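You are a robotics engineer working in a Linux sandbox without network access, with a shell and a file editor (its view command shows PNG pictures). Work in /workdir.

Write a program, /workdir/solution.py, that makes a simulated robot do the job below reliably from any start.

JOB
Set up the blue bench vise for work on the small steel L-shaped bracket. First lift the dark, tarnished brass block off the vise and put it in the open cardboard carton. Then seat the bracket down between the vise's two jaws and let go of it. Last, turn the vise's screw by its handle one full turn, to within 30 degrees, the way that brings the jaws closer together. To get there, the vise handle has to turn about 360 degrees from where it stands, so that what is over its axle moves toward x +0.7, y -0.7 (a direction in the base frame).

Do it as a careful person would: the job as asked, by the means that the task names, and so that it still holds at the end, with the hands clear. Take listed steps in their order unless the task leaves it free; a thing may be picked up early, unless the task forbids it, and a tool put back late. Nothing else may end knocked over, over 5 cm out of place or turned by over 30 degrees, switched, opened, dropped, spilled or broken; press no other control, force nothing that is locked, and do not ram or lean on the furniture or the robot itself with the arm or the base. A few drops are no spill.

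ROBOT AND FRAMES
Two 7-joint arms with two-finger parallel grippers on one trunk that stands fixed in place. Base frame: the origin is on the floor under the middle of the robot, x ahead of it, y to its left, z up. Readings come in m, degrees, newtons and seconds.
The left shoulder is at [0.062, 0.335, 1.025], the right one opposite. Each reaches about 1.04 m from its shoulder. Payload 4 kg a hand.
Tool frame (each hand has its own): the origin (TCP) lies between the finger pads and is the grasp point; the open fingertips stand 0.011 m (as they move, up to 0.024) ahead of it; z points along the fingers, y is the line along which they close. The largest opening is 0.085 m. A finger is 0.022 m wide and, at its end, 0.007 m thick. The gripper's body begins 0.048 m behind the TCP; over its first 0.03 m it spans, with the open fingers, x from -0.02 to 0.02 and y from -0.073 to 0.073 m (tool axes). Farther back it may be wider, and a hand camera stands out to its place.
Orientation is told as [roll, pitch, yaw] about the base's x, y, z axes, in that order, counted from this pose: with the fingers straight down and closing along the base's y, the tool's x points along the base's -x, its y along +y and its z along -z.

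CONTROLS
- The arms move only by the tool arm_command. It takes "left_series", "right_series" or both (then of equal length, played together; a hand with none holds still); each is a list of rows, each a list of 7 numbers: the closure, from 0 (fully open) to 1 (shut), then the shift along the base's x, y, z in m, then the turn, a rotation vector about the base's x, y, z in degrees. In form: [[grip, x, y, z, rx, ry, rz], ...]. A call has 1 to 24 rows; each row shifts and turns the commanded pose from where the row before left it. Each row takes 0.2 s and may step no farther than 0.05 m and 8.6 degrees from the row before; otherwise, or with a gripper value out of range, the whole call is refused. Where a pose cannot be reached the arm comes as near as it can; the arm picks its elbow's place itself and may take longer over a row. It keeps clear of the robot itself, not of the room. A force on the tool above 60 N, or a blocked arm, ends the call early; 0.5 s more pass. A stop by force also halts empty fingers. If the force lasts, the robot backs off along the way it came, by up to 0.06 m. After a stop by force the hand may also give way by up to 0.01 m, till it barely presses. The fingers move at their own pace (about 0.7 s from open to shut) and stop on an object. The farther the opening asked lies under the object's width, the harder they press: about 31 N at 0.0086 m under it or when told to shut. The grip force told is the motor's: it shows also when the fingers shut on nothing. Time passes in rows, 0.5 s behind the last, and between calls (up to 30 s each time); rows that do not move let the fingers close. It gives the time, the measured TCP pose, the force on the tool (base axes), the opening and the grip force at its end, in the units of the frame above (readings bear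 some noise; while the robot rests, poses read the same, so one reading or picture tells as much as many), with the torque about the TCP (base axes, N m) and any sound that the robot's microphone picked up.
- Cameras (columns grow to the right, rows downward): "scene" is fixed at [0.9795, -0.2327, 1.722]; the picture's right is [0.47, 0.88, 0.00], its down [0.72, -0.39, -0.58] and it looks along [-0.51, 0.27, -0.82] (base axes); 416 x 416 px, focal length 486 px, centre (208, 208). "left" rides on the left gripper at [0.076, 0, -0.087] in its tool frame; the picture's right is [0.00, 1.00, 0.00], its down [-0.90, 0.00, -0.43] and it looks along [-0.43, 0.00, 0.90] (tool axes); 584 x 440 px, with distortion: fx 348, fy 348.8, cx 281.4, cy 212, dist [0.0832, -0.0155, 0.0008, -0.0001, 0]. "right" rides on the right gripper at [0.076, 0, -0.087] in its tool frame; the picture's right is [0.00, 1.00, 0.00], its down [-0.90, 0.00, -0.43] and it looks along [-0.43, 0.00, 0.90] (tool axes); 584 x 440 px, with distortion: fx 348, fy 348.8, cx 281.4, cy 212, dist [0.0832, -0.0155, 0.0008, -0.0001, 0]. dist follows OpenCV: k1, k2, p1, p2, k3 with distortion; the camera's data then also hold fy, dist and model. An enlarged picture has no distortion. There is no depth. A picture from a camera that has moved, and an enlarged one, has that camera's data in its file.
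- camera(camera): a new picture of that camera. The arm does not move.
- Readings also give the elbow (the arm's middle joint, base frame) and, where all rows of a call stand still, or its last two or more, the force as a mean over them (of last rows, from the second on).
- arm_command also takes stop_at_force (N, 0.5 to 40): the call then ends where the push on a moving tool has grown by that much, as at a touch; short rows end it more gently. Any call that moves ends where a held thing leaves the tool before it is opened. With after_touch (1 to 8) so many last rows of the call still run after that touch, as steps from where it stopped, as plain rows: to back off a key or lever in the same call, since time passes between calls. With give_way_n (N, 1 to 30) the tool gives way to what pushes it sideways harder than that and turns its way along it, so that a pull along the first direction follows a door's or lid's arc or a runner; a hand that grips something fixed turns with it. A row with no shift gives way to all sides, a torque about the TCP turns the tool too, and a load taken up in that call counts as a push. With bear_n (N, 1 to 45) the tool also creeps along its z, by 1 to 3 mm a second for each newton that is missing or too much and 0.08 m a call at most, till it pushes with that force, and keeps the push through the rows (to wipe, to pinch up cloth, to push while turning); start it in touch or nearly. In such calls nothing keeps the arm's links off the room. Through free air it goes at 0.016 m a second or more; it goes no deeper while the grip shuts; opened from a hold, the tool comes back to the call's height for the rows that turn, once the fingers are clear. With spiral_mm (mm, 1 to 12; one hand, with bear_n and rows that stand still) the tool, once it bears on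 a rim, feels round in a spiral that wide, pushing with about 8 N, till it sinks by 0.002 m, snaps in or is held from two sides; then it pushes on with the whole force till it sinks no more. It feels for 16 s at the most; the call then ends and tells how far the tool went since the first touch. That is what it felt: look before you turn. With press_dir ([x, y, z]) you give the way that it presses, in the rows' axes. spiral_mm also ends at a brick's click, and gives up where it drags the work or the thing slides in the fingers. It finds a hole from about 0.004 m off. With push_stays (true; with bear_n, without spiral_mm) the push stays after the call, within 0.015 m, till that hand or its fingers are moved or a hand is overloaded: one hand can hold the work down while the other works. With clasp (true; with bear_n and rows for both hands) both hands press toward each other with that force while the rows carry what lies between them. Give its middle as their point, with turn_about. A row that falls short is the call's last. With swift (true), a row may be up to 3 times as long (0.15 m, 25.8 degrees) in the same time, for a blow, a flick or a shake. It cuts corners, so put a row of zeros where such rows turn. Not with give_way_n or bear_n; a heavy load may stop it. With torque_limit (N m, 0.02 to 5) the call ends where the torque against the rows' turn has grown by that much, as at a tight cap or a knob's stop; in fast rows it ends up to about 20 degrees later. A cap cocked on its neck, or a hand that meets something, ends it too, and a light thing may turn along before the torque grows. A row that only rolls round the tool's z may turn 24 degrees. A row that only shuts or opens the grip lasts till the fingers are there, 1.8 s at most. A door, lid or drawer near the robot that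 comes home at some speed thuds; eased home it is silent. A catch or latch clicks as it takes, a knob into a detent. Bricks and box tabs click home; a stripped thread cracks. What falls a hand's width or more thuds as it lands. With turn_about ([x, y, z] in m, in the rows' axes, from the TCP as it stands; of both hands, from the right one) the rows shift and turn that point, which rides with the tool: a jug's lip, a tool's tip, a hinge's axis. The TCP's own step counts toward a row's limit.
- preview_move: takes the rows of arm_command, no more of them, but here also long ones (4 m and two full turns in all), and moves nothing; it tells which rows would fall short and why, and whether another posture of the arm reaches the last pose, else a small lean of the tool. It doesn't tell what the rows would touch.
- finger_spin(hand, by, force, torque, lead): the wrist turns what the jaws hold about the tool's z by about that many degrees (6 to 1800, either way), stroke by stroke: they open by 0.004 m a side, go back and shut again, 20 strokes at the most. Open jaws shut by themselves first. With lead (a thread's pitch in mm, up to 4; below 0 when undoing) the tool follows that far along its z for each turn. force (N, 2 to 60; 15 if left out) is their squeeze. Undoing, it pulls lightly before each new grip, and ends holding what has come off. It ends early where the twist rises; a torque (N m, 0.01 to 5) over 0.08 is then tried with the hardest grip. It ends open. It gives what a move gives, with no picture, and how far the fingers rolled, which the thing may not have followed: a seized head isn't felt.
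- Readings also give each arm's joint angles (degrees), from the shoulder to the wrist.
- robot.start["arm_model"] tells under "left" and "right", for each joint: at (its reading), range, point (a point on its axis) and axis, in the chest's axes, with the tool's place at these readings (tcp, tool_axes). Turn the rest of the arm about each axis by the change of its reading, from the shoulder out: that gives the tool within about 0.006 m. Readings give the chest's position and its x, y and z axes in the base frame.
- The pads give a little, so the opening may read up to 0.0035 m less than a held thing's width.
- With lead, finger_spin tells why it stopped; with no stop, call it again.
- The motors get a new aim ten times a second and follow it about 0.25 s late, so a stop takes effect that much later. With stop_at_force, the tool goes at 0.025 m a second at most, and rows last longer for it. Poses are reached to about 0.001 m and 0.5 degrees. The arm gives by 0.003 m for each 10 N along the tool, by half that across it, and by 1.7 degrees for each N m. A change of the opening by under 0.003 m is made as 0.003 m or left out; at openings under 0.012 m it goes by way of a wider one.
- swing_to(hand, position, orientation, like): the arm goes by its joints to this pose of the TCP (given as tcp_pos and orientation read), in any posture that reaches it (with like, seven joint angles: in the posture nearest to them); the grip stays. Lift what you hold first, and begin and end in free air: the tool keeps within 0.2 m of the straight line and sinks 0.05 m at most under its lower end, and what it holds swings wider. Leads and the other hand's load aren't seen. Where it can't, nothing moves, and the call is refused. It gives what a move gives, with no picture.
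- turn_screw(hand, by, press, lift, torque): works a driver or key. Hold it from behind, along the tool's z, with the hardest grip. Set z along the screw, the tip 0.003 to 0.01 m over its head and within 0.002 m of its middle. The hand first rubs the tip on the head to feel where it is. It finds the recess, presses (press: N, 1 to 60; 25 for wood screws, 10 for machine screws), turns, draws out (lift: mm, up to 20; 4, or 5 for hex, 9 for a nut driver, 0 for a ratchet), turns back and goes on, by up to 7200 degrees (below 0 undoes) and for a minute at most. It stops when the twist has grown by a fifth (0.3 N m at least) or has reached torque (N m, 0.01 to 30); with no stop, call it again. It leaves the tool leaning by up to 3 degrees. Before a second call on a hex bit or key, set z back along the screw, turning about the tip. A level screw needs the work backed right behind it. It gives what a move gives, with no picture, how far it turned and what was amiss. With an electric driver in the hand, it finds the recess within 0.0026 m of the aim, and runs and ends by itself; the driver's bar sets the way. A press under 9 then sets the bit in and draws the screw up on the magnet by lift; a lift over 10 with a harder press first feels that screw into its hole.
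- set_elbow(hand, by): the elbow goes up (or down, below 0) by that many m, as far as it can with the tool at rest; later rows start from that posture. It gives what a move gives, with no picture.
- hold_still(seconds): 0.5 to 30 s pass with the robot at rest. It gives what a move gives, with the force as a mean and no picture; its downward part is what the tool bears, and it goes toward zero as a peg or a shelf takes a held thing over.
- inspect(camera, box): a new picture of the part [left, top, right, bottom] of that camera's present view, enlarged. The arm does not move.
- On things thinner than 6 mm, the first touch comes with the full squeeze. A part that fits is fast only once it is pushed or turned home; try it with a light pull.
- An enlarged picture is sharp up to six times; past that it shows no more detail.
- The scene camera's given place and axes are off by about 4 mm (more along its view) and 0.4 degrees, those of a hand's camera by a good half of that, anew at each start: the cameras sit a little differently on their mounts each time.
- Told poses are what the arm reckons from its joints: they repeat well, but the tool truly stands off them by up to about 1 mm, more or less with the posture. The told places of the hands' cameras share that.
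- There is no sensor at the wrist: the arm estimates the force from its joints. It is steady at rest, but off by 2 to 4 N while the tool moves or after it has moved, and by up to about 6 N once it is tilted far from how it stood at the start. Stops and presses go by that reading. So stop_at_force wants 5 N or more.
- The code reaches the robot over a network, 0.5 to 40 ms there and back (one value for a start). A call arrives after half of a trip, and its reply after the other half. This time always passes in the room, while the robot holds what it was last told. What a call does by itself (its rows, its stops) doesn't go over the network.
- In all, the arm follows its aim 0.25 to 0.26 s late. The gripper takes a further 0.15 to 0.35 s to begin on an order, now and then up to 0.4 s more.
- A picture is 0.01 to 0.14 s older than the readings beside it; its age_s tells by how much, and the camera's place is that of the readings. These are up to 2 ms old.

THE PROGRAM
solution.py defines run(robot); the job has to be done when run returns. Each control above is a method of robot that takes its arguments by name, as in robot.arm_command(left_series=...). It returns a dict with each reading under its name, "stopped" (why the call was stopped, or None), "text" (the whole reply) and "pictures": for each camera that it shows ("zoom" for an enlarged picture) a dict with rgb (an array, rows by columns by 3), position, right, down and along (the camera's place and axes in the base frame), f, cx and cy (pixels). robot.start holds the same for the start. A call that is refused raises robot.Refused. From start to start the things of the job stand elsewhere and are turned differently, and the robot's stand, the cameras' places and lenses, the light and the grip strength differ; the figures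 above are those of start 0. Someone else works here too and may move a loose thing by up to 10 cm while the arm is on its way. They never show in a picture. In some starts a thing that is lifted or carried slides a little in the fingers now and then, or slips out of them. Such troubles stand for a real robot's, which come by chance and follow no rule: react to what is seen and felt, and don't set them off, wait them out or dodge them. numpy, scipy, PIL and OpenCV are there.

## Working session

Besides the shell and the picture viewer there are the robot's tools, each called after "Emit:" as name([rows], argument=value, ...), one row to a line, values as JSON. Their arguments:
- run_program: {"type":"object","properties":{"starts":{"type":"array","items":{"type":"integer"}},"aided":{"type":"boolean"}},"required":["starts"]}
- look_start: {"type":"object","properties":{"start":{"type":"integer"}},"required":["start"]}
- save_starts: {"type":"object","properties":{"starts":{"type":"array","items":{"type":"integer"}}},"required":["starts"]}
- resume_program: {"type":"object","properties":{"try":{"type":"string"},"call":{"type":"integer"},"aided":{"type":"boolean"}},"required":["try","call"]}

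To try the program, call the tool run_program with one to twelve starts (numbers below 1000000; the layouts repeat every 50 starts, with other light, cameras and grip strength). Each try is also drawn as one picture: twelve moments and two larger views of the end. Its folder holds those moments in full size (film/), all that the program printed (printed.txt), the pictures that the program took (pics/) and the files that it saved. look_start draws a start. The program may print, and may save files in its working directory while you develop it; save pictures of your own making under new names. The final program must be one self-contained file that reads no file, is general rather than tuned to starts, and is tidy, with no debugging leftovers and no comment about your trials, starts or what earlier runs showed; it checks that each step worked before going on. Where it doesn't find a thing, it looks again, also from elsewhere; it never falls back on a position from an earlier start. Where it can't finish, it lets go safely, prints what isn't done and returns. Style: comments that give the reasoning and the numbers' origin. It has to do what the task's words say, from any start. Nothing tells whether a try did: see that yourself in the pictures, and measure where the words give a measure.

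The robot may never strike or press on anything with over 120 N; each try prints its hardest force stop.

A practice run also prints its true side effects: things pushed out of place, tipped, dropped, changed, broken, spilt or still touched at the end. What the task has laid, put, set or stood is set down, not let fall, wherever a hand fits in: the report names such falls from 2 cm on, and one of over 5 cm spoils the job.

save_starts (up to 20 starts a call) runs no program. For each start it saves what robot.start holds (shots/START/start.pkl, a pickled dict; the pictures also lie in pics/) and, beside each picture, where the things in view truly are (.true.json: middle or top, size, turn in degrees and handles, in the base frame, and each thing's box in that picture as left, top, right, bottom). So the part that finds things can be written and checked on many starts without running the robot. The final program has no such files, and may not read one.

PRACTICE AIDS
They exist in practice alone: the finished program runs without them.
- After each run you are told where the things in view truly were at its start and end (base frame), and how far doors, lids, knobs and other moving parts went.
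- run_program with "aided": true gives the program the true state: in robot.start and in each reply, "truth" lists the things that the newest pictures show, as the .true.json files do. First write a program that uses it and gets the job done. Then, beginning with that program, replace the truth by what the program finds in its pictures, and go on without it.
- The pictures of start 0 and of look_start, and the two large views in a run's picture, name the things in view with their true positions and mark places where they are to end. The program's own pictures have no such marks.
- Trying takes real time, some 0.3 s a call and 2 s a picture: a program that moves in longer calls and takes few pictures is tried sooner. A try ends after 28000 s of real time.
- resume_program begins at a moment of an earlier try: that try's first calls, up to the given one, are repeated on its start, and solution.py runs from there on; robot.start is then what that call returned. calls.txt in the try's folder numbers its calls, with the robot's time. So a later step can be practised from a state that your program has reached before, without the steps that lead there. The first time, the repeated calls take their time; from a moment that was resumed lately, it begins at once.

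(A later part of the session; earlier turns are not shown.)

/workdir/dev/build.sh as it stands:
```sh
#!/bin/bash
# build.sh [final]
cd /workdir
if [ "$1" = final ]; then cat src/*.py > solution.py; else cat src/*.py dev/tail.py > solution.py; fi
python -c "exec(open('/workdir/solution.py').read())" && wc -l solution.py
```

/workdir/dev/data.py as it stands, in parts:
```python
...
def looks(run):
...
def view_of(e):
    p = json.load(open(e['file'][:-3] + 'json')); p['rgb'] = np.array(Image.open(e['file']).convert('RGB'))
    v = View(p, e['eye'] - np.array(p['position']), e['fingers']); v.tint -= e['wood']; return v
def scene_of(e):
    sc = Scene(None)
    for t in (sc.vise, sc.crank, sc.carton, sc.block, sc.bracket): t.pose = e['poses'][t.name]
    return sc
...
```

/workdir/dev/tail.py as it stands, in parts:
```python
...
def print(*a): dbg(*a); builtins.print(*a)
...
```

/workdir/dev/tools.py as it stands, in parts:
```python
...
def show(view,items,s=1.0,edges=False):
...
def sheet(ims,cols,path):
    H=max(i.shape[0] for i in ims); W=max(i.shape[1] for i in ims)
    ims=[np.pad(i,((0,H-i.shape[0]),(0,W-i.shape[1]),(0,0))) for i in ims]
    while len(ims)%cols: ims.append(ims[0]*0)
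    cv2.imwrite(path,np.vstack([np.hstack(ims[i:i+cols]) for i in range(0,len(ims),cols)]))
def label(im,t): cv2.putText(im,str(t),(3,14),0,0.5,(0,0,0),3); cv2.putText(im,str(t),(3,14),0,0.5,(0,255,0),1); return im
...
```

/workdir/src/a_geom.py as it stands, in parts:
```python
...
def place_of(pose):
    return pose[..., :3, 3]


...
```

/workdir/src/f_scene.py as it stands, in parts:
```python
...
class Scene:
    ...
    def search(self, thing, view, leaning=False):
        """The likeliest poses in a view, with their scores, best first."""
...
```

```bash
cd /workdir; export OMP_NUM_THREADS=1; cat > /tmp/q.py <<'EOF'
import sys,glob
for f in sorted(glob.glob('src/*.py'))+['dev/tools.py','dev/data.py']: exec(open(f).read())
ims=[]
for e in looks('runs/012_start6'):
    if not any(k in e['file'] for k in ('/078_','/090_','/091_','/114_','/241_','/242_')): continue
    v=view_of(e); sc=scene_of(e); th=sc.block; r=sc.search(th,v)
    t=e['truth']['block']
    print(e['file'][-12:], 'found',round(r[0][0],2),place_of(r[0][1]),r[0][1][2,:3],'truth',t['centre'],t['yaw'],t.get('tilt'),'block' in e['shown'])
    ims.append(label(show(v,[(th.outline,r[0][1],[])],584/v.size[0]),e['file'][-12:]))
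sheet(ims,3,'dev/m.png')
EOF
python /tmp/q.py
```

```text
078_left.png found 0.87 [0.6382 0.1261 0.9032] [0. 0. 1.] truth [0.721, 0.054, 0.928] -86.0 155 True
090_left.png found 0.78 [0.6367 0.1261 0.9032] [0. 0. 1.] truth [0.721, 0.054, 0.928] -86.0 155 True
091_zoom.png found 0.94 [0.6388 0.1254 0.9032] [0. 0. 1.] truth [0.721, 0.054, 0.928] -86.0 155 True
14_right.png found 0.73 [0.6358 0.1278 0.9032] [0. 0. 1.] truth [0.721, 0.054, 0.928] -86.0 155 True
241_left.png found 0.69 [0.6367 0.1232 0.9032] [0. 0. 1.] truth [0.721, 0.054, 0.928] -86.0 155 True
242_zoom.png found 0.95 [0.6378 0.1254 0.9032] [0. 0. 1.] truth [0.721, 0.054, 0.928] -86.0 155 True
```

View /workdir/dev/m.png

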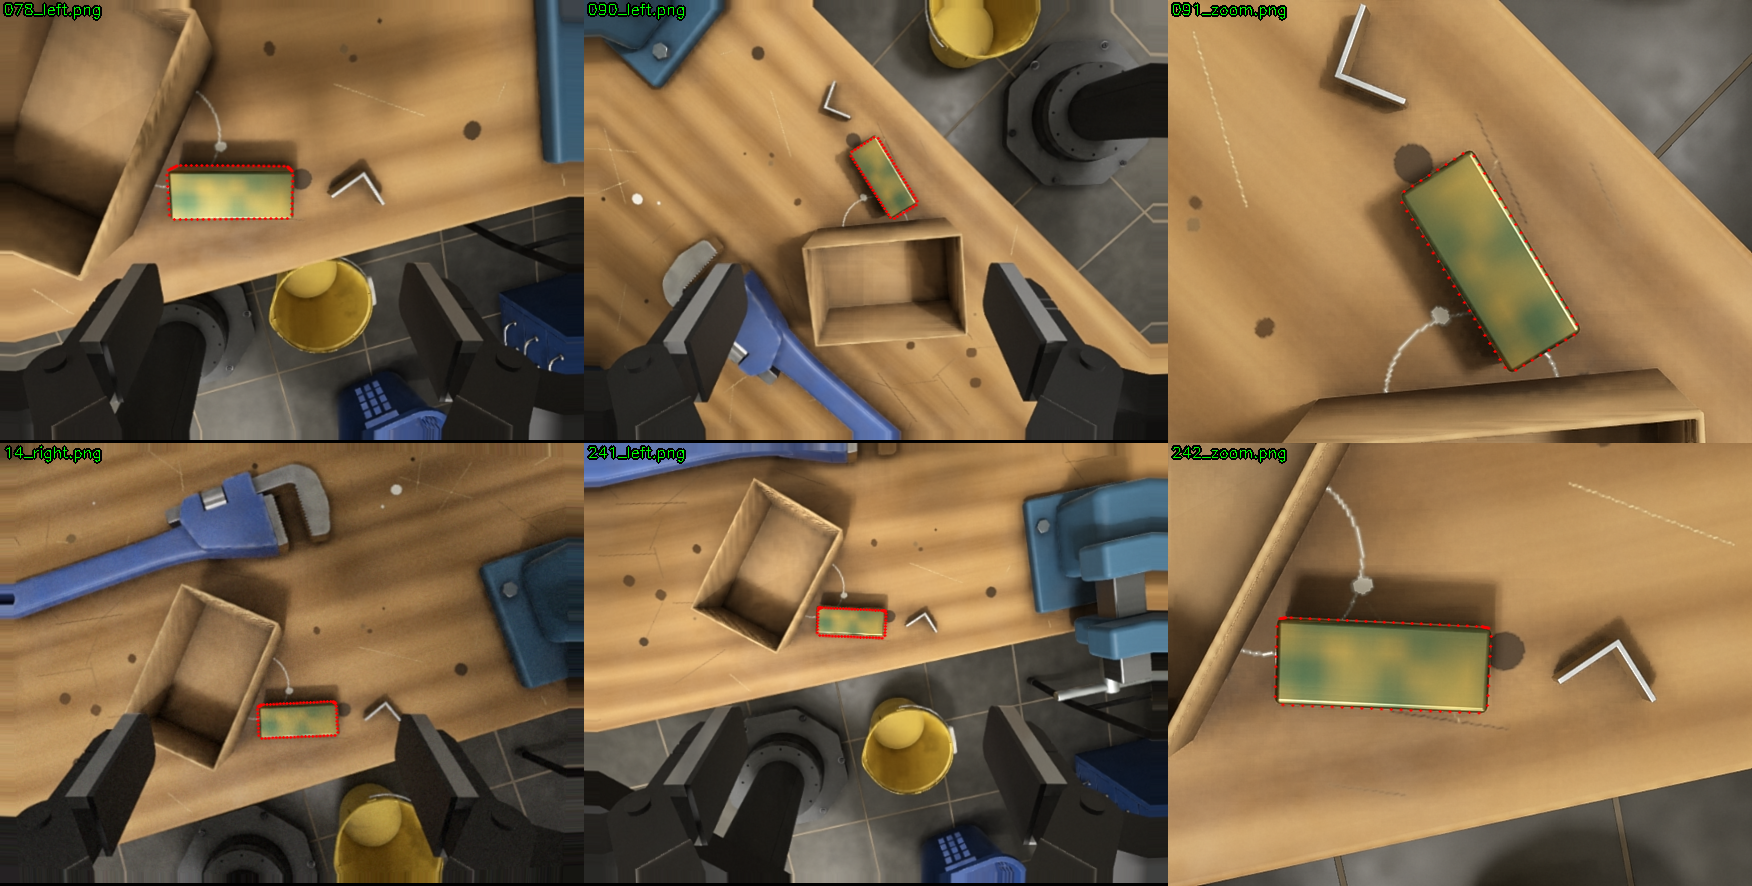

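```bash
cd /workdir; awk 'length>100 {print FILENAME":"FNR": "length": "$0}' src/*.py; dev/build.sh; cp -r src /tmp/src_015
```

```text
1696 solution.py
```

Emit:
run_program(starts=[150,152,154,155,156,164,166,171,172,173,174,182], aided=true)

```text
start 150: the program ran to its end; ended at 234 s after 104 calls; force stops 0; side effects: none; picture: runs/015_start150/film.png
truly, at the start (base frame, m): tarnished brass manifold middle [0.767, -0.11, 1.014], turned 45.0 degrees; empty pump carton middle [0.554, 0.214, 0.925], turned 127.0 degrees; corner brace middle [0.581, 0.06, 0.902], turned -170.0 degrees; vise jaws top [0.767, -0.11, 0.961], turned -45.0 degrees; vise handle middle [0.711, -0.189, 0.923], turned to 0.0 degrees (shut 0.0, open 2880.0); hand vacuum power button middle [0.413, 0.471, 1.042], slid to -0.0 (shut 0.0, open 0.002)
truly, at the end (base frame, m): tarnished brass manifold middle [0.555, 0.214, 0.908], turned 37.0 degrees; empty pump carton middle [0.554, 0.214, 0.925], turned 127.0 degrees; corner brace middle [0.768, -0.109, 0.973], turned -137.0 degrees; vise jaws top [0.767, -0.11, 0.961], turned -45.0 degrees; vise handle middle [0.711, -0.189, 0.924], turned to 357.4 degrees (shut 0.0, open 2880.0); hand vacuum power button middle [0.413, 0.471, 1.042], slid to -0.0 (shut 0.0, open 0.002); hand vacuum middle [0.357, 0.527, 0.966], turned -45.0 degrees
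truly, parts that move: vise handle turns from 0 (shut) to 2880 (open) degrees: 0 at the start, 0 to 357.4 on the way, 357.4 at the end; hand vacuum power button slides from 0 (shut) to 2 (open) mm: -0 at the start, -0 to -0 on the way, -0 at the end; vise jaw slides from 0 (shut) to 40 (open) mm: 0 at the start, 0 to 5 on the way, 5 at the end; aerator drawer slides from 0 (shut) to 110 (open) mm: 0 at the start, 0 to 0 on the way, 0 at the end; copper cap drawer slides from 0 (shut) to 110 (open) mm: -0 at the start, -0 to -0 on the way, -0 at the end; rack wheel drawer slides from 0 (shut) to 110 (open) mm: 0 at the start, 0 to 0 on the way, 0 at the end
  !!MISSED bracket right #22
Trying again: the bracket does not lie as it seemed to.
Done: the block is in the carton, the bracket in the vise, and the screw turned.
END real 735s cpu 80s calls 104 pictures 33 robot 233.5s elbow 1.28 force 13

start 152: the program ran to its end; ended at 396 s after 176 calls; force stops 0; side effects: none; picture: runs/015_start152/film.png
truly, at the start (base frame, m): tarnished brass manifold middle [0.767, -0.039, 1.014], turned 45.0 degrees; empty pump carton middle [0.57, 0.267, 0.925], turned -47.0 degrees; corner brace middle [0.66, 0.104, 0.902], turned 49.0 degrees; vise jaws top [0.767, -0.039, 0.961], turned -45.0 degrees; vise handle middle [0.711, -0.118, 0.923], turned to 0.0 degrees (shut 0.0, open 2880.0); hand vacuum power button middle [0.413, 0.541, 1.042], slid to -0.0 (shut 0.0, open 0.002)
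truly, at the end (base frame, m): tarnished brass manifold middle [0.573, 0.269, 0.908], turned -136.0 degrees; empty pump carton middle [0.57, 0.267, 0.925], turned -47.0 degrees; corner brace middle [0.765, -0.04, 0.973], turned 134.0 degrees; vise jaws top [0.767, -0.039, 0.961], turned -45.0 degrees; vise handle middle [0.711, -0.118, 0.924], turned to 356.3 degrees (shut 0.0, open 2880.0); hand vacuum power button middle [0.413, 0.541, 1.042], slid to -0.0 (shut 0.0, open 0.002); hand vacuum middle [0.357, 0.598, 0.966], turned -45.0 degrees
truly, parts that move: vise handle turns from 0 (shut) to 2880 (open) degrees: 0 at the start, 0 to 356.3 on the way, 356.3 at the end; hand vacuum power button slides from 0 (shut) to 2 (open) mm: -0 at the start, -0 to -0 on the way, -0 at the end; vise jaw slides from 0 (shut) to 40 (open) mm: 0 at the start, 0 to 4.9 on the way, 4.9 at the end; rack wheel drawer slides from 0 (shut) to 110 (open) mm: 0 at the start, 0 to 0 on the way, 0 at the end; aerator drawer slides from 0 (shut) to 110 (open) mm: 0 at the start, 0 to 0 on the way, 0 at the end; copper cap drawer slides from 0 (shut) to 110 (open) mm: -0 at the start, -0 to -0 on the way, -0 at the end
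  !!MISSED bracket right #22
Trying again: the block slipped out of the fingers.
Trying again: the block slipped out of the fingers.
Trying again: the block slipped out of the fingers.
Trying again: the bracket slipped out of the fingers.
Done: the block is in the carton, the bracket in the vise, and the screw turned.
END real 1114s cpu 128s calls 176 pictures 47 robot 396.0s elbow 1.21 force 10

start 154: the program ran to its end; ended at 300 s after 129 calls; force stops 0; side effects: none; picture: runs/015_start154/film.png
truly, at the start (base frame, m): tarnished brass manifold middle [0.767, -0.11, 1.014], turned 45.0 degrees; empty pump carton middle [0.378, 0.298, 0.925], turned -137.0 degrees; corner brace middle [0.85, 0.066, 0.902], turned -77.0 degrees; vise jaws top [0.767, -0.11, 0.961], turned -45.0 degrees; vise handle middle [0.711, -0.189, 0.923], turned to 0.0 degrees (shut 0.0, open 2880.0); hand vacuum power button middle [0.413, 0.471, 1.042], slid to -0.0 (shut 0.0, open 0.002); hand vacuum middle [0.357, 0.527, 0.966], turned -45.0 degrees
truly, at the end (base frame, m): tarnished brass manifold middle [0.369, 0.29, 0.908], turned 41.0 degrees; empty pump carton middle [0.378, 0.298, 0.925], turned -137.0 degrees; corner brace middle [0.766, -0.109, 0.973], turned -137.0 degrees; vise jaws top [0.767, -0.11, 0.961], turned -45.0 degrees; vise handle middle [0.711, -0.189, 0.924], turned to 356.2 degrees (shut 0.0, open 2880.0); hand vacuum power button middle [0.413, 0.471, 1.042], slid to -0.0 (shut 0.0, open 0.002); hand vacuum middle [0.357, 0.527, 0.966], turned -45.0 degrees
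truly, parts that move: vise handle turns from 0 (shut) to 2880 (open) degrees: 0 at the start, 0 to 356.2 on the way, 356.2 at the end; hand vacuum power button slides from 0 (shut) to 2 (open) mm: -0 at the start, -0 to -0 on the way, -0 at the end; vise jaw slides from 0 (shut) to 40 (open) mm: 0 at the start, 0 to 4.9 on the way, 4.9 at the end; tine cap drawer slides from 0 (shut) to 110 (open) mm: 0 at the start, 0 to 0 on the way, 0 at the end; rack wheel drawer slides from 0 (shut) to 110 (open) mm: 0 at the start, 0 to 0 on the way, 0 at the end; aerator drawer slides from 0 (shut) to 110 (open) mm: 0 at the start, 0 to 0 on the way, 0 at the end; copper coupling drawer slides from 0 (shut) to 110 (open) mm: 0 at the start, 0 to 0 on the way, 0 at the end; copper cap drawer slides from 0 (shut) to 110 (open) mm: -0 at the start, -0 to -0 on the way, -0 at the end
Trying again: the fingers did not close on the bracket as planned.
Done: the block is in the carton, the bracket in the vise, and the screw turned.
END real 914s cpu 105s calls 129 pictures 34 robot 300.1s elbow 1.18 force 13

start 155: the program ran to its end; ended at 270 s after 101 calls; force stops 0; side effects: none; picture: runs/015_start155/film.png
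truly, at the start (base frame, m): tarnished brass manifold middle [0.838, -0.039, 1.014], turned 45.0 degrees; empty pump carton middle [0.564, 0.325, 0.925], turned 59.0 degrees; corner brace middle [0.744, 0.178, 0.902], turned 97.0 degrees; vise jaws top [0.838, -0.039, 0.961], turned -45.0 degrees; vise handle middle [0.781, -0.118, 0.923], turned to 0.0 degrees (shut 0.0, open 2880.0)
truly, at the end (base frame, m): empty pump carton middle [0.564, 0.325, 0.925], turned 59.0 degrees; corner brace middle [0.835, -0.04, 0.973], turned 47.0 degrees; vise jaws top [0.838, -0.039, 0.961], turned -45.0 degrees; vise handle middle [0.781, -0.118, 0.924], turned to 355.3 degrees (shut 0.0, open 2880.0); hand vacuum middle [0.427, 0.598, 0.966], turned -45.0 degrees
truly, parts that move: vise handle turns from 0 (shut) to 2880 (open) degrees: 0 at the start, 0 to 355.3 on the way, 355.3 at the end; vise jaw slides from 0 (shut) to 40 (open) mm: 0 at the start, 0 to 4.9 on the way, 4.9 at the end; aerator drawer slides from 0 (shut) to 110 (open) mm: 0 at the start, 0 to 0 on the way, 0 at the end; cartridge fuse drawer slides from 0 (shut) to 110 (open) mm: -0 at the start, -0 to -0 on the way, -0 at the end; rack wheel drawer slides from 0 (shut) to 110 (open) mm: 0 at the start, 0 to 0 on the way, 0 at the end; tine cap drawer slides from 0 (shut) to 110 (open) mm: 0 at the start, 0 to 0 on the way, 0 at the end; water heater dial turns from 0 (shut) to 240 (open) degrees: 120 at the start, 120 to 120 on the way, 120 at the end
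Trying again: the bracket does not lie as it seemed to.
Done: the block is in the carton, the bracket in the vise, and the screw turned.
END real 827s cpu 111s calls 101 pictures 31 robot 270.2s elbow 1.15 force 13

start 156: the program ran to its end; ended at 214 s after 97 calls; force stops 0; side effects: none; picture: runs/015_start156/film.png
truly, at the start (base frame, m): tarnished brass manifold middle [0.803, -0.074, 1.014], turned 45.0 degrees; empty pump carton middle [0.646, 0.183, 0.925], turned -174.0 degrees; corner brace middle [0.723, 0.06, 0.902], turned 156.0 degrees; vise jaws top [0.803, -0.074, 0.961], turned -45.0 degrees; vise handle middle [0.746, -0.153, 0.923], turned to 0.0 degrees (shut 0.0, open 2880.0); hand vacuum power button middle [0.449, 0.506, 1.042], slid to -0.0 (shut 0.0, open 0.002)
truly, at the end (base frame, m): tarnished brass manifold middle [0.64, 0.184, 0.908], turned 11.0 degrees; empty pump carton middle [0.645, 0.183, 0.925], turned -173.0 degrees; corner brace middle [0.802, -0.073, 0.973], turned -139.0 degrees; vise jaws top [0.803, -0.074, 0.961], turned -45.0 degrees; vise handle middle [0.746, -0.153, 0.924], turned to 354.6 degrees (shut 0.0, open 2880.0); hand vacuum power button middle [0.449, 0.506, 1.042], slid to -0.0 (shut 0.0, open 0.002); hand vacuum middle [0.392, 0.563, 0.966], turned -45.0 degrees
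truly, parts that move: vise handle turns from 0 (shut) to 2880 (open) degrees: 0 at the start, 0 to 354.6 on the way, 354.6 at the end; hand vacuum power button slides from 0 (shut) to 2 (open) mm: -0 at the start, -0 to -0 on the way, -0 at the end; vise jaw slides from 0 (shut) to 40 (open) mm: 0 at the start, 0 to 4.9 on the way, 4.9 at the end; rack wheel drawer slides from 0 (shut) to 110 (open) mm: 0 at the start, 0 to 0 on the way, 0 at the end; copper cap drawer slides from 0 (shut) to 110 (open) mm: -0 at the start, -0 to -0 on the way, -0 at the end
  !!MISSED bracket right #22
Done: the block is in the carton, the bracket in the vise, and the screw turned.
END real 640s cpu 67s calls 97 pictures 29 robot 213.6s elbow 1.24 force 17

start 164: the program ran to its end; ended at 202 s after 93 calls; force stops 0; side effects: none; picture: runs/015_start164/film.png
truly, at the start (base frame, m): tarnished brass manifold middle [0.665, -0.47, 1.014], turned 0.0 degrees; empty pump carton middle [0.708, -0.28, 0.925], turned -62.0 degrees; corner brace middle [0.755, -0.557, 0.902], turned 170.0 degrees; vise jaws top [0.665, -0.47, 0.961], turned -90.0 degrees; vise handle middle [0.569, -0.486, 0.923], turned to 0.0 degrees (shut 0.0, open 2880.0); vise jaw middle [0.631, -0.47, 0.963], slid to 0.0 (shut 0.0, open 0.04); hand vacuum power button middle [0.825, 0.191, 1.042], slid to -0.0 (shut 0.0, open 0.002)
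truly, at the end (base frame, m): tarnished brass manifold middle [0.71, -0.277, 0.908], turned 29.0 degrees; empty pump carton middle [0.708, -0.28, 0.925], turned -62.0 degrees; corner brace middle [0.667, -0.47, 0.973], turned 94.0 degrees; vise jaws top [0.665, -0.47, 0.961], turned -90.0 degrees; vise handle middle [0.569, -0.486, 0.923], turned to 358.7 degrees (shut 0.0, open 2880.0)
truly, parts that move: vise handle turns from 0 (shut) to 2880 (open) degrees: 0 at the start, 0 to 358.7 on the way, 358.7 at the end; vise jaw slides from 0 (shut) to 40 (open) mm: 0 at the start, 0 to 5 on the way, 5 at the end; hand vacuum power button slides from 0 (shut) to 2 (open) mm: -0 at the start, -0 to -0 on the way, -0 at the end
Done: the block is in the carton, the bracket in the vise, and the screw turned.
END real 604s cpu 60s calls 93 pictures 24 robot 202.2s elbow 1.21 force 13

start 166: the program ran to its end; ended at 315 s after 137 calls; force stops 0; side effects: none; picture: runs/015_start166/film.png
truly, at the start (base frame, m): tarnished brass manifold middle [0.803, -0.074, 1.014], turned 45.0 degrees; empty pump carton middle [0.528, 0.25, 0.925], turned -134.0 degrees; corner brace middle [0.482, 0.308, 0.902], turned 114.0 degrees; vise jaws top [0.803, -0.074, 0.961], turned -45.0 degrees; vise handle middle [0.746, -0.153, 0.923], turned to 0.0 degrees (shut 0.0, open 2880.0)
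truly, at the end (base frame, m): tarnished brass manifold middle [0.516, 0.24, 0.908], turned 47.0 degrees; empty pump carton middle [0.527, 0.251, 0.925], turned -134.0 degrees; corner brace middle [0.801, -0.074, 0.973], turned 44.0 degrees; vise jaws top [0.803, -0.074, 0.961], turned -45.0 degrees; vise handle middle [0.746, -0.153, 0.924], turned to 355.7 degrees (shut 0.0, open 2880.0); hand vacuum middle [0.392, 0.563, 0.966], turned -45.0 degrees
truly, parts that move: vise handle turns from 0 (shut) to 2880 (open) degrees: 0 at the start, 0 to 355.7 on the way, 355.7 at the end; vise jaw slides from 0 (shut) to 40 (open) mm: 0 at the start, 0 to 4.9 on the way, 4.9 at the end; copper cap drawer slides from 0 (shut) to 110 (open) mm: -0 at the start, -0 to -0 on the way, -0 at the end; aerator drawer slides from 0 (shut) to 110 (open) mm: 0 at the start, 0 to 0 on the way, 0 at the end; water heater dial turns from 0 (shut) to 240 (open) degrees: 120 at the start, 120 to 120 on the way, 120 at the end
  !!MISSED bracket right #23
Trying again: the block slipped out of the fingers.
Done: the block is in the carton, the bracket in the vise, and the screw turned.
END real 902s cpu 97s calls 137 pictures 37 robot 315.5s elbow 1.25 force 15

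start 171: the program ran to its end; ended at 338 s after 136 calls; force stops 0; side effects: none; picture: runs/015_start171/film.png
truly, at the start (base frame, m): tarnished brass manifold middle [0.803, -0.074, 1.014], turned 45.0 degrees; empty pump carton middle [0.599, 0.249, 0.925], turned -24.0 degrees; corner brace middle [0.945, 0.167, 0.902], turned 179.0 degrees; vise jaws top [0.803, -0.074, 0.961], turned -45.0 degrees; vise handle middle [0.746, -0.153, 0.923], turned to 0.0 degrees (shut 0.0, open 2880.0)
truly, at the end (base frame, m): tarnished brass manifold middle [0.591, 0.253, 0.908], turned 67.0 degrees; empty pump carton middle [0.598, 0.249, 0.925], turned -24.0 degrees; corner brace middle [0.803, -0.074, 0.973], turned -137.0 degrees; vise jaws top [0.803, -0.074, 0.961], turned -45.0 degrees; vise handle middle [0.746, -0.153, 0.925], turned to 354.2 degrees (shut 0.0, open 2880.0); hand vacuum middle [0.392, 0.563, 0.966], turned -45.0 degrees; coin cell drawer middle [0.559, 0.813, 1.199], slid to 0.0 (shut 0.0, open 0.11); small relay drawer middle [0.559, 0.813, 1.269], slid to -0.0 (shut 0.0, open 0.11); thermostat disc drawer middle [0.487, 0.885, 1.199], slid to 0.0 (shut 0.0, open 0.11); plug fuse drawer middle [0.487, 0.885, 1.269], slid to 0.0 (shut 0.0, open 0.11); machine screw drawer middle [0.559, 0.813, 1.124], slid to 0.0 (shut 0.0, open 0.11); wood screw drawer middle [0.487, 0.885, 1.124], slid to 0.0 (shut 0.0, open 0.11); penlight cell drawer middle [0.63, 0.742, 1.199], slid to -0.0 (shut 0.0, open 0.11); capacitor drawer middle [0.63, 0.742, 1.269], slid to 0.0 (shut 0.0, open 0.11); hex bolt drawer middle [0.63, 0.742, 1.124], slid to -0.0 (shut 0.0, open 0.11); wing nut drawer middle [0.559, 0.813, 1.054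], slid to 0.0 (shut 0.0, open 0.11)
truly, parts that move: vise handle turns from 0 (shut) to 2880 (open) degrees: 0 at the start, 0 to 354.2 on the way, 354.2 at the end; coin cell drawer slides from 0 (shut) to 110 (open) mm: 0 at the start, 0 to 0 on the way, 0 at the end; penlight cell drawer slides from 0 (shut) to 110 (open) mm: -0 at the start, -0 to -0 on the way, -0 at the end; small relay drawer slides from 0 (shut) to 110 (open) mm: -0 at the start, -0 to -0 on the way, -0 at the end; capacitor drawer slides from 0 (shut) to 110 (open) mm: 0 at the start, 0 to 0 on the way, 0 at the end; machine screw drawer slides from 0 (shut) to 110 (open) mm: 0 at the start, 0 to 0 on the way, 0 at the end; hex bolt drawer slides from 0 (shut) to 110 (open) mm: -0 at the start, -0 to -0 on the way, -0 at the end; cable clip drawer slides from 0 (shut) to 110 (open) mm: -0 at the start, -0 to -0 on the way, -0 at the end
  !!MISSED bracket right #23
  !!MISSED bracket right #28
  !!WRONG block right #51 7 mm 1 deg
Trying again: the bracket does not lie as it seemed to.
Done: the block is in the carton, the bracket in the vise, and the screw turned.
END real 990s cpu 130s calls 136 pictures 42 robot 337.8s elbow 1.20 force 19

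start 172: the program ran to its end; ended at 339 s after 135 calls; force stops 0; side effects: none; picture: runs/015_start172/film.png
truly, at the start (base frame, m): tarnished brass manifold middle [0.873, -0.145, 1.014], turned 45.0 degrees; empty pump carton middle [0.643, 0.14, 0.925], turned 129.0 degrees; corner brace middle [0.935, 0.059, 0.902], turned 179.0 degrees; vise jaws top [0.873, -0.145, 0.961], turned -45.0 degrees; vise handle middle [0.817, -0.224, 0.923], turned to 0.0 degrees (shut 0.0, open 2880.0)
truly, at the end (base frame, m): corner brace middle [0.87, -0.144, 0.973], turned -145.0 degrees; vise jaws top [0.873, -0.145, 0.961], turned -45.0 degrees
truly, parts that move: vise handle turns from 0 (shut) to 2880 (open) degrees: 0 at the start, 0 to 354.1 on the way, 354.1 at the end; vise jaw slides from 0 (shut) to 40 (open) mm: 0 at the start, 0 to 4.9 on the way, 4.9 at the end; aerator drawer slides from 0 (shut) to 110 (open) mm: 0 at the start, 0 to 0 on the way, 0 at the end; tine cap drawer slides from 0 (shut) to 110 (open) mm: 0 at the start, 0 to 0 on the way, 0 at the end; rack wheel drawer slides from 0 (shut) to 110 (open) mm: 0 at the start, 0 to 0 on the way, 0 at the end
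Trying again: the fingers did not close on the bracket as planned.
Done: the block is in the carton, the bracket in the vise, and the screw turned.
END real 976s cpu 116s calls 135 pictures 34 robot 339.1s elbow 1.19 force 17

start 173: the program ran to its end; ended at 597 s after 178 calls; force stops 0; side effects: none; picture: runs/015_start173/film.png
truly, at the start (base frame, m): tarnished brass manifold middle [0.838, -0.039, 1.014], turned 45.0 degrees; empty pump carton middle [0.449, 0.36, 0.925], turned 117.0 degrees; corner brace middle [0.81, 0.199, 0.902], turned -43.0 degrees; vise jaws top [0.838, -0.039, 0.961], turned -45.0 degrees; vise handle middle [0.781, -0.118, 0.923], turned to 0.0 degrees (shut 0.0, open 2880.0)
truly, at the end (base frame, m): tarnished brass manifold middle [0.451, 0.354, 0.908], turned 27.0 degrees; empty pump carton middle [0.449, 0.36, 0.925], turned 117.0 degrees; corner brace middle [0.836, -0.038, 0.973], turned 44.0 degrees; vise jaws top [0.838, -0.039, 0.961], turned -45.0 degrees; vise handle middle [0.781, -0.118, 0.925], turned to 354.6 degrees (shut 0.0, open 2880.0); hand vacuum middle [0.427, 0.598, 0.966], turned -45.0 degrees
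truly, parts that move: vise handle turns from 0 (shut) to 2880 (open) degrees: 0 at the start, 0 to 354.6 on the way, 354.6 at the end; vise jaw slides from 0 (shut) to 40 (open) mm: 0 at the start, 0 to 4.9 on the way, 4.9 at the end; brass tee drawer slides from 0 (shut) to 110 (open) mm: -0 at the start, -0 to -0 on the way, -0 at the end; copper coupling drawer slides from 0 (shut) to 110 (open) mm: 0 at the start, 0 to 0 on the way, 0 at the end; pipe nipple drawer slides from 0 (shut) to 110 (open) mm: 0 at the start, 0 to 0 on the way, 0 at the end; tine cap drawer slides from 0 (shut) to 110 (open) mm: 0 at the start, 0 to 0 on the way, 0 at the end; rack wheel drawer slides from 0 (shut) to 110 (open) mm: 0 at the start, 0 to 0 on the way, 0 at the end; pipe plug drawer slides from 0 (shut) to 110 (open) mm: -0 at the start, -0 to -0 on the way, -0 at the end
Trying again: the bracket does not lie as it seemed to.
Trying again: the hand met something on its way to the bracket.
Trying again: the hand met something on its way to the bracket.
Trying again: the hand met something on its way to the bracket.
Trying again: the hand met something on its way to the bracket.
Done: the block is in the carton, the bracket in the vise, and the screw turned.
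END real 1708s cpu 365s calls 178 pictures 50 robot 596.6s elbow 1.15 force 16

start 174: the program ran to its end; ended at 443 s after 125 calls; force stops 0; side effects: none; picture: runs/015_start174/film.png
truly, at the start (base frame, m): tarnished brass manifold middle [0.873, -0.074, 1.014], turned 45.0 degrees; empty pump carton middle [0.743, 0.102, 0.925], turned 108.0 degrees; corner brace middle [0.974, 0.145, 0.902], turned -109.0 degrees; vise jaws top [0.873, -0.074, 0.961], turned -45.0 degrees; vise handle middle [0.817, -0.153, 0.923], turned to 0.0 degrees (shut 0.0, open 2880.0)
truly, at the end (base frame, m): tarnished brass manifold middle [0.744, 0.098, 0.908], turned 17.0 degrees; empty pump carton middle [0.743, 0.102, 0.925], turned 108.0 degrees; corner brace middle [0.871, -0.074, 0.973], turned -144.0 degrees; vise jaws top [0.873, -0.074, 0.961], turned -45.0 degrees; vise handle middle [0.817, -0.153, 0.924], turned to 355.5 degrees (shut 0.0, open 2880.0); hand vacuum middle [0.463, 0.563, 0.966], turned -45.0 degrees; thermostat disc drawer middle [0.558, 0.885, 1.199], slid to 0.0 (shut 0.0, open 0.11); coin cell drawer middle [0.629, 0.813, 1.199], slid to 0.0 (shut 0.0, open 0.11); wood screw drawer middle [0.558, 0.885, 1.124], slid to 0.0 (shut 0.0, open 0.11); machine screw drawer middle [0.629, 0.813, 1.124], slid to 0.0 (shut 0.0, open 0.11); hex nut drawer middle [0.558, 0.885, 1.054], slid to -0.0 (shut 0.0, open 0.11)
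truly, parts that move: vise handle turns from 0 (shut) to 2880 (open) degrees: 0 at the start, 0 to 355.5 on the way, 355.5 at the end; thermostat disc drawer slides from 0 (shut) to 110 (open) mm: 0 at the start, 0 to 0 on the way, 0 at the end; coin cell drawer slides from 0 (shut) to 110 (open) mm: 0 at the start, 0 to 0 on the way, 0 at the end; wood screw drawer slides from 0 (shut) to 110 (open) mm: 0 at the start, 0 to 0 on the way, 0 at the end; machine screw drawer slides from 0 (shut) to 110 (open) mm: 0 at the start, 0 to 0 on the way, 0 at the end; hex nut drawer slides from 0 (shut) to 110 (open) mm: -0 at the start, -0 to -0 on the way, -0 at the end; vise jaw slides from 0 (shut) to 40 (open) mm: 0 at the start, 0 to 4.9 on the way, 4.9 at the end; brass tee drawer slides from 0 (shut) to 110 (open) mm: -0 at the start, -0 to -0 on the way, -0 at the end
  !!WRONG block right #46 8 mm 0 deg
Done: the block is in the carton, the bracket in the vise, and the screw turned.
END real 1205s cpu 133s calls 125 pictures 31 robot 442.6s elbow 1.11 force 13

start 182: the program ran to its end; ended at 341 s after 133 calls; force stops 0; side effects: none; picture: runs/015_start182/film.png
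truly, at the start (base frame, m): tarnished brass manifold middle [0.803, -0.004, 1.014], turned 45.0 degrees; empty pump carton middle [0.614, 0.288, 0.925], turned -148.0 degrees; corner brace middle [0.88, 0.355, 0.902], turned 18.0 degrees; vise jaws top [0.803, -0.004, 0.961], turned -45.0 degrees; vise handle middle [0.746, -0.083, 0.923], turned to 0.0 degrees (shut 0.0, open 2880.0)
truly, at the end (base frame, m): tarnished brass manifold middle [0.61, 0.288, 0.908], turned 40.0 degrees; empty pump carton middle [0.614, 0.288, 0.925], turned -148.0 degrees; corner brace middle [0.802, -0.005, 0.973], turned 44.0 degrees; vise jaws top [0.803, -0.004, 0.961], turned -45.0 degrees; vise handle middle [0.746, -0.083, 0.923], turned to 358.2 degrees (shut 0.0, open 2880.0); hand vacuum middle [0.392, 0.633, 0.966], turned -45.0 degrees
truly, parts that move: vise handle turns from 0 (shut) to 2880 (open) degrees: 0 at the start, 0 to 358.2 on the way, 358.2 at the end; vise jaw slides from 0 (shut) to 40 (open) mm: 0 at the start, 0 to 5 on the way, 5 at the end; compression nut drawer slides from 0 (shut) to 110 (open) mm: 0 at the start, 0 to 0 on the way, 0 at the end; o-ring drawer slides from 0 (shut) to 110 (open) mm: 0 at the start, 0 to 0 on the way, 0 at the end; pipe plug drawer slides from 0 (shut) to 110 (open) mm: -0 at the start, -0 to -0 on the way, -0 at the end; ferrule drawer slides from 0 (shut) to 110 (open) mm: 0 at the start, 0 to 0 on the way, 0 at the end; brass elbow drawer slides from 0 (shut) to 110 (open) mm: 0 at the start, 0 to 0 on the way, 0 at the end; hose washer drawer slides from 0 (shut) to 110 (open) mm: 0 at the start, 0 to 0 on the way, 0 at the end
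  !!MISSED bracket left #23
  !!MISSED bracket left #28
Done: the block is in the carton, the bracket in the vise, and the screw turned.
END real 973s cpu 117s calls 133 pictures 37 robot 341.0s elbow 1.22 force 22
```

```bash
cd /workdir; ls; wc -l src/*.py solution.py; cat dev/build.sh; ls runs | tail -20
```

```text
dev
pics
runs
shots
solution.py
src
src_old
start0
   163 src/a_geom.py
    88 src/b_shapes.py
   193 src/c_see.py
   329 src/d_plan.py
   122 src/e_arms.py
   343 src/f_scene.py
   363 src/g_job.py
  1696 solution.py
  3297 total
#!/bin/bash
# build.sh [final]
cd /workdir
if [ "$1" = final ]; then cat src/*.py > solution.py; else cat src/*.py dev/tail.py > solution.py; fi
python -c "exec(open('/workdir/solution.py').read())" && wc -l solution.py
014_start118
014_start120
014_start125
014_start126
014_start128
014_start129
014_start131
014_start134
015_start150
015_start152
015_start154
015_start155
015_start156
015_start164
015_start166
015_start171
015_start172
015_start173
015_start174
015_start182
```

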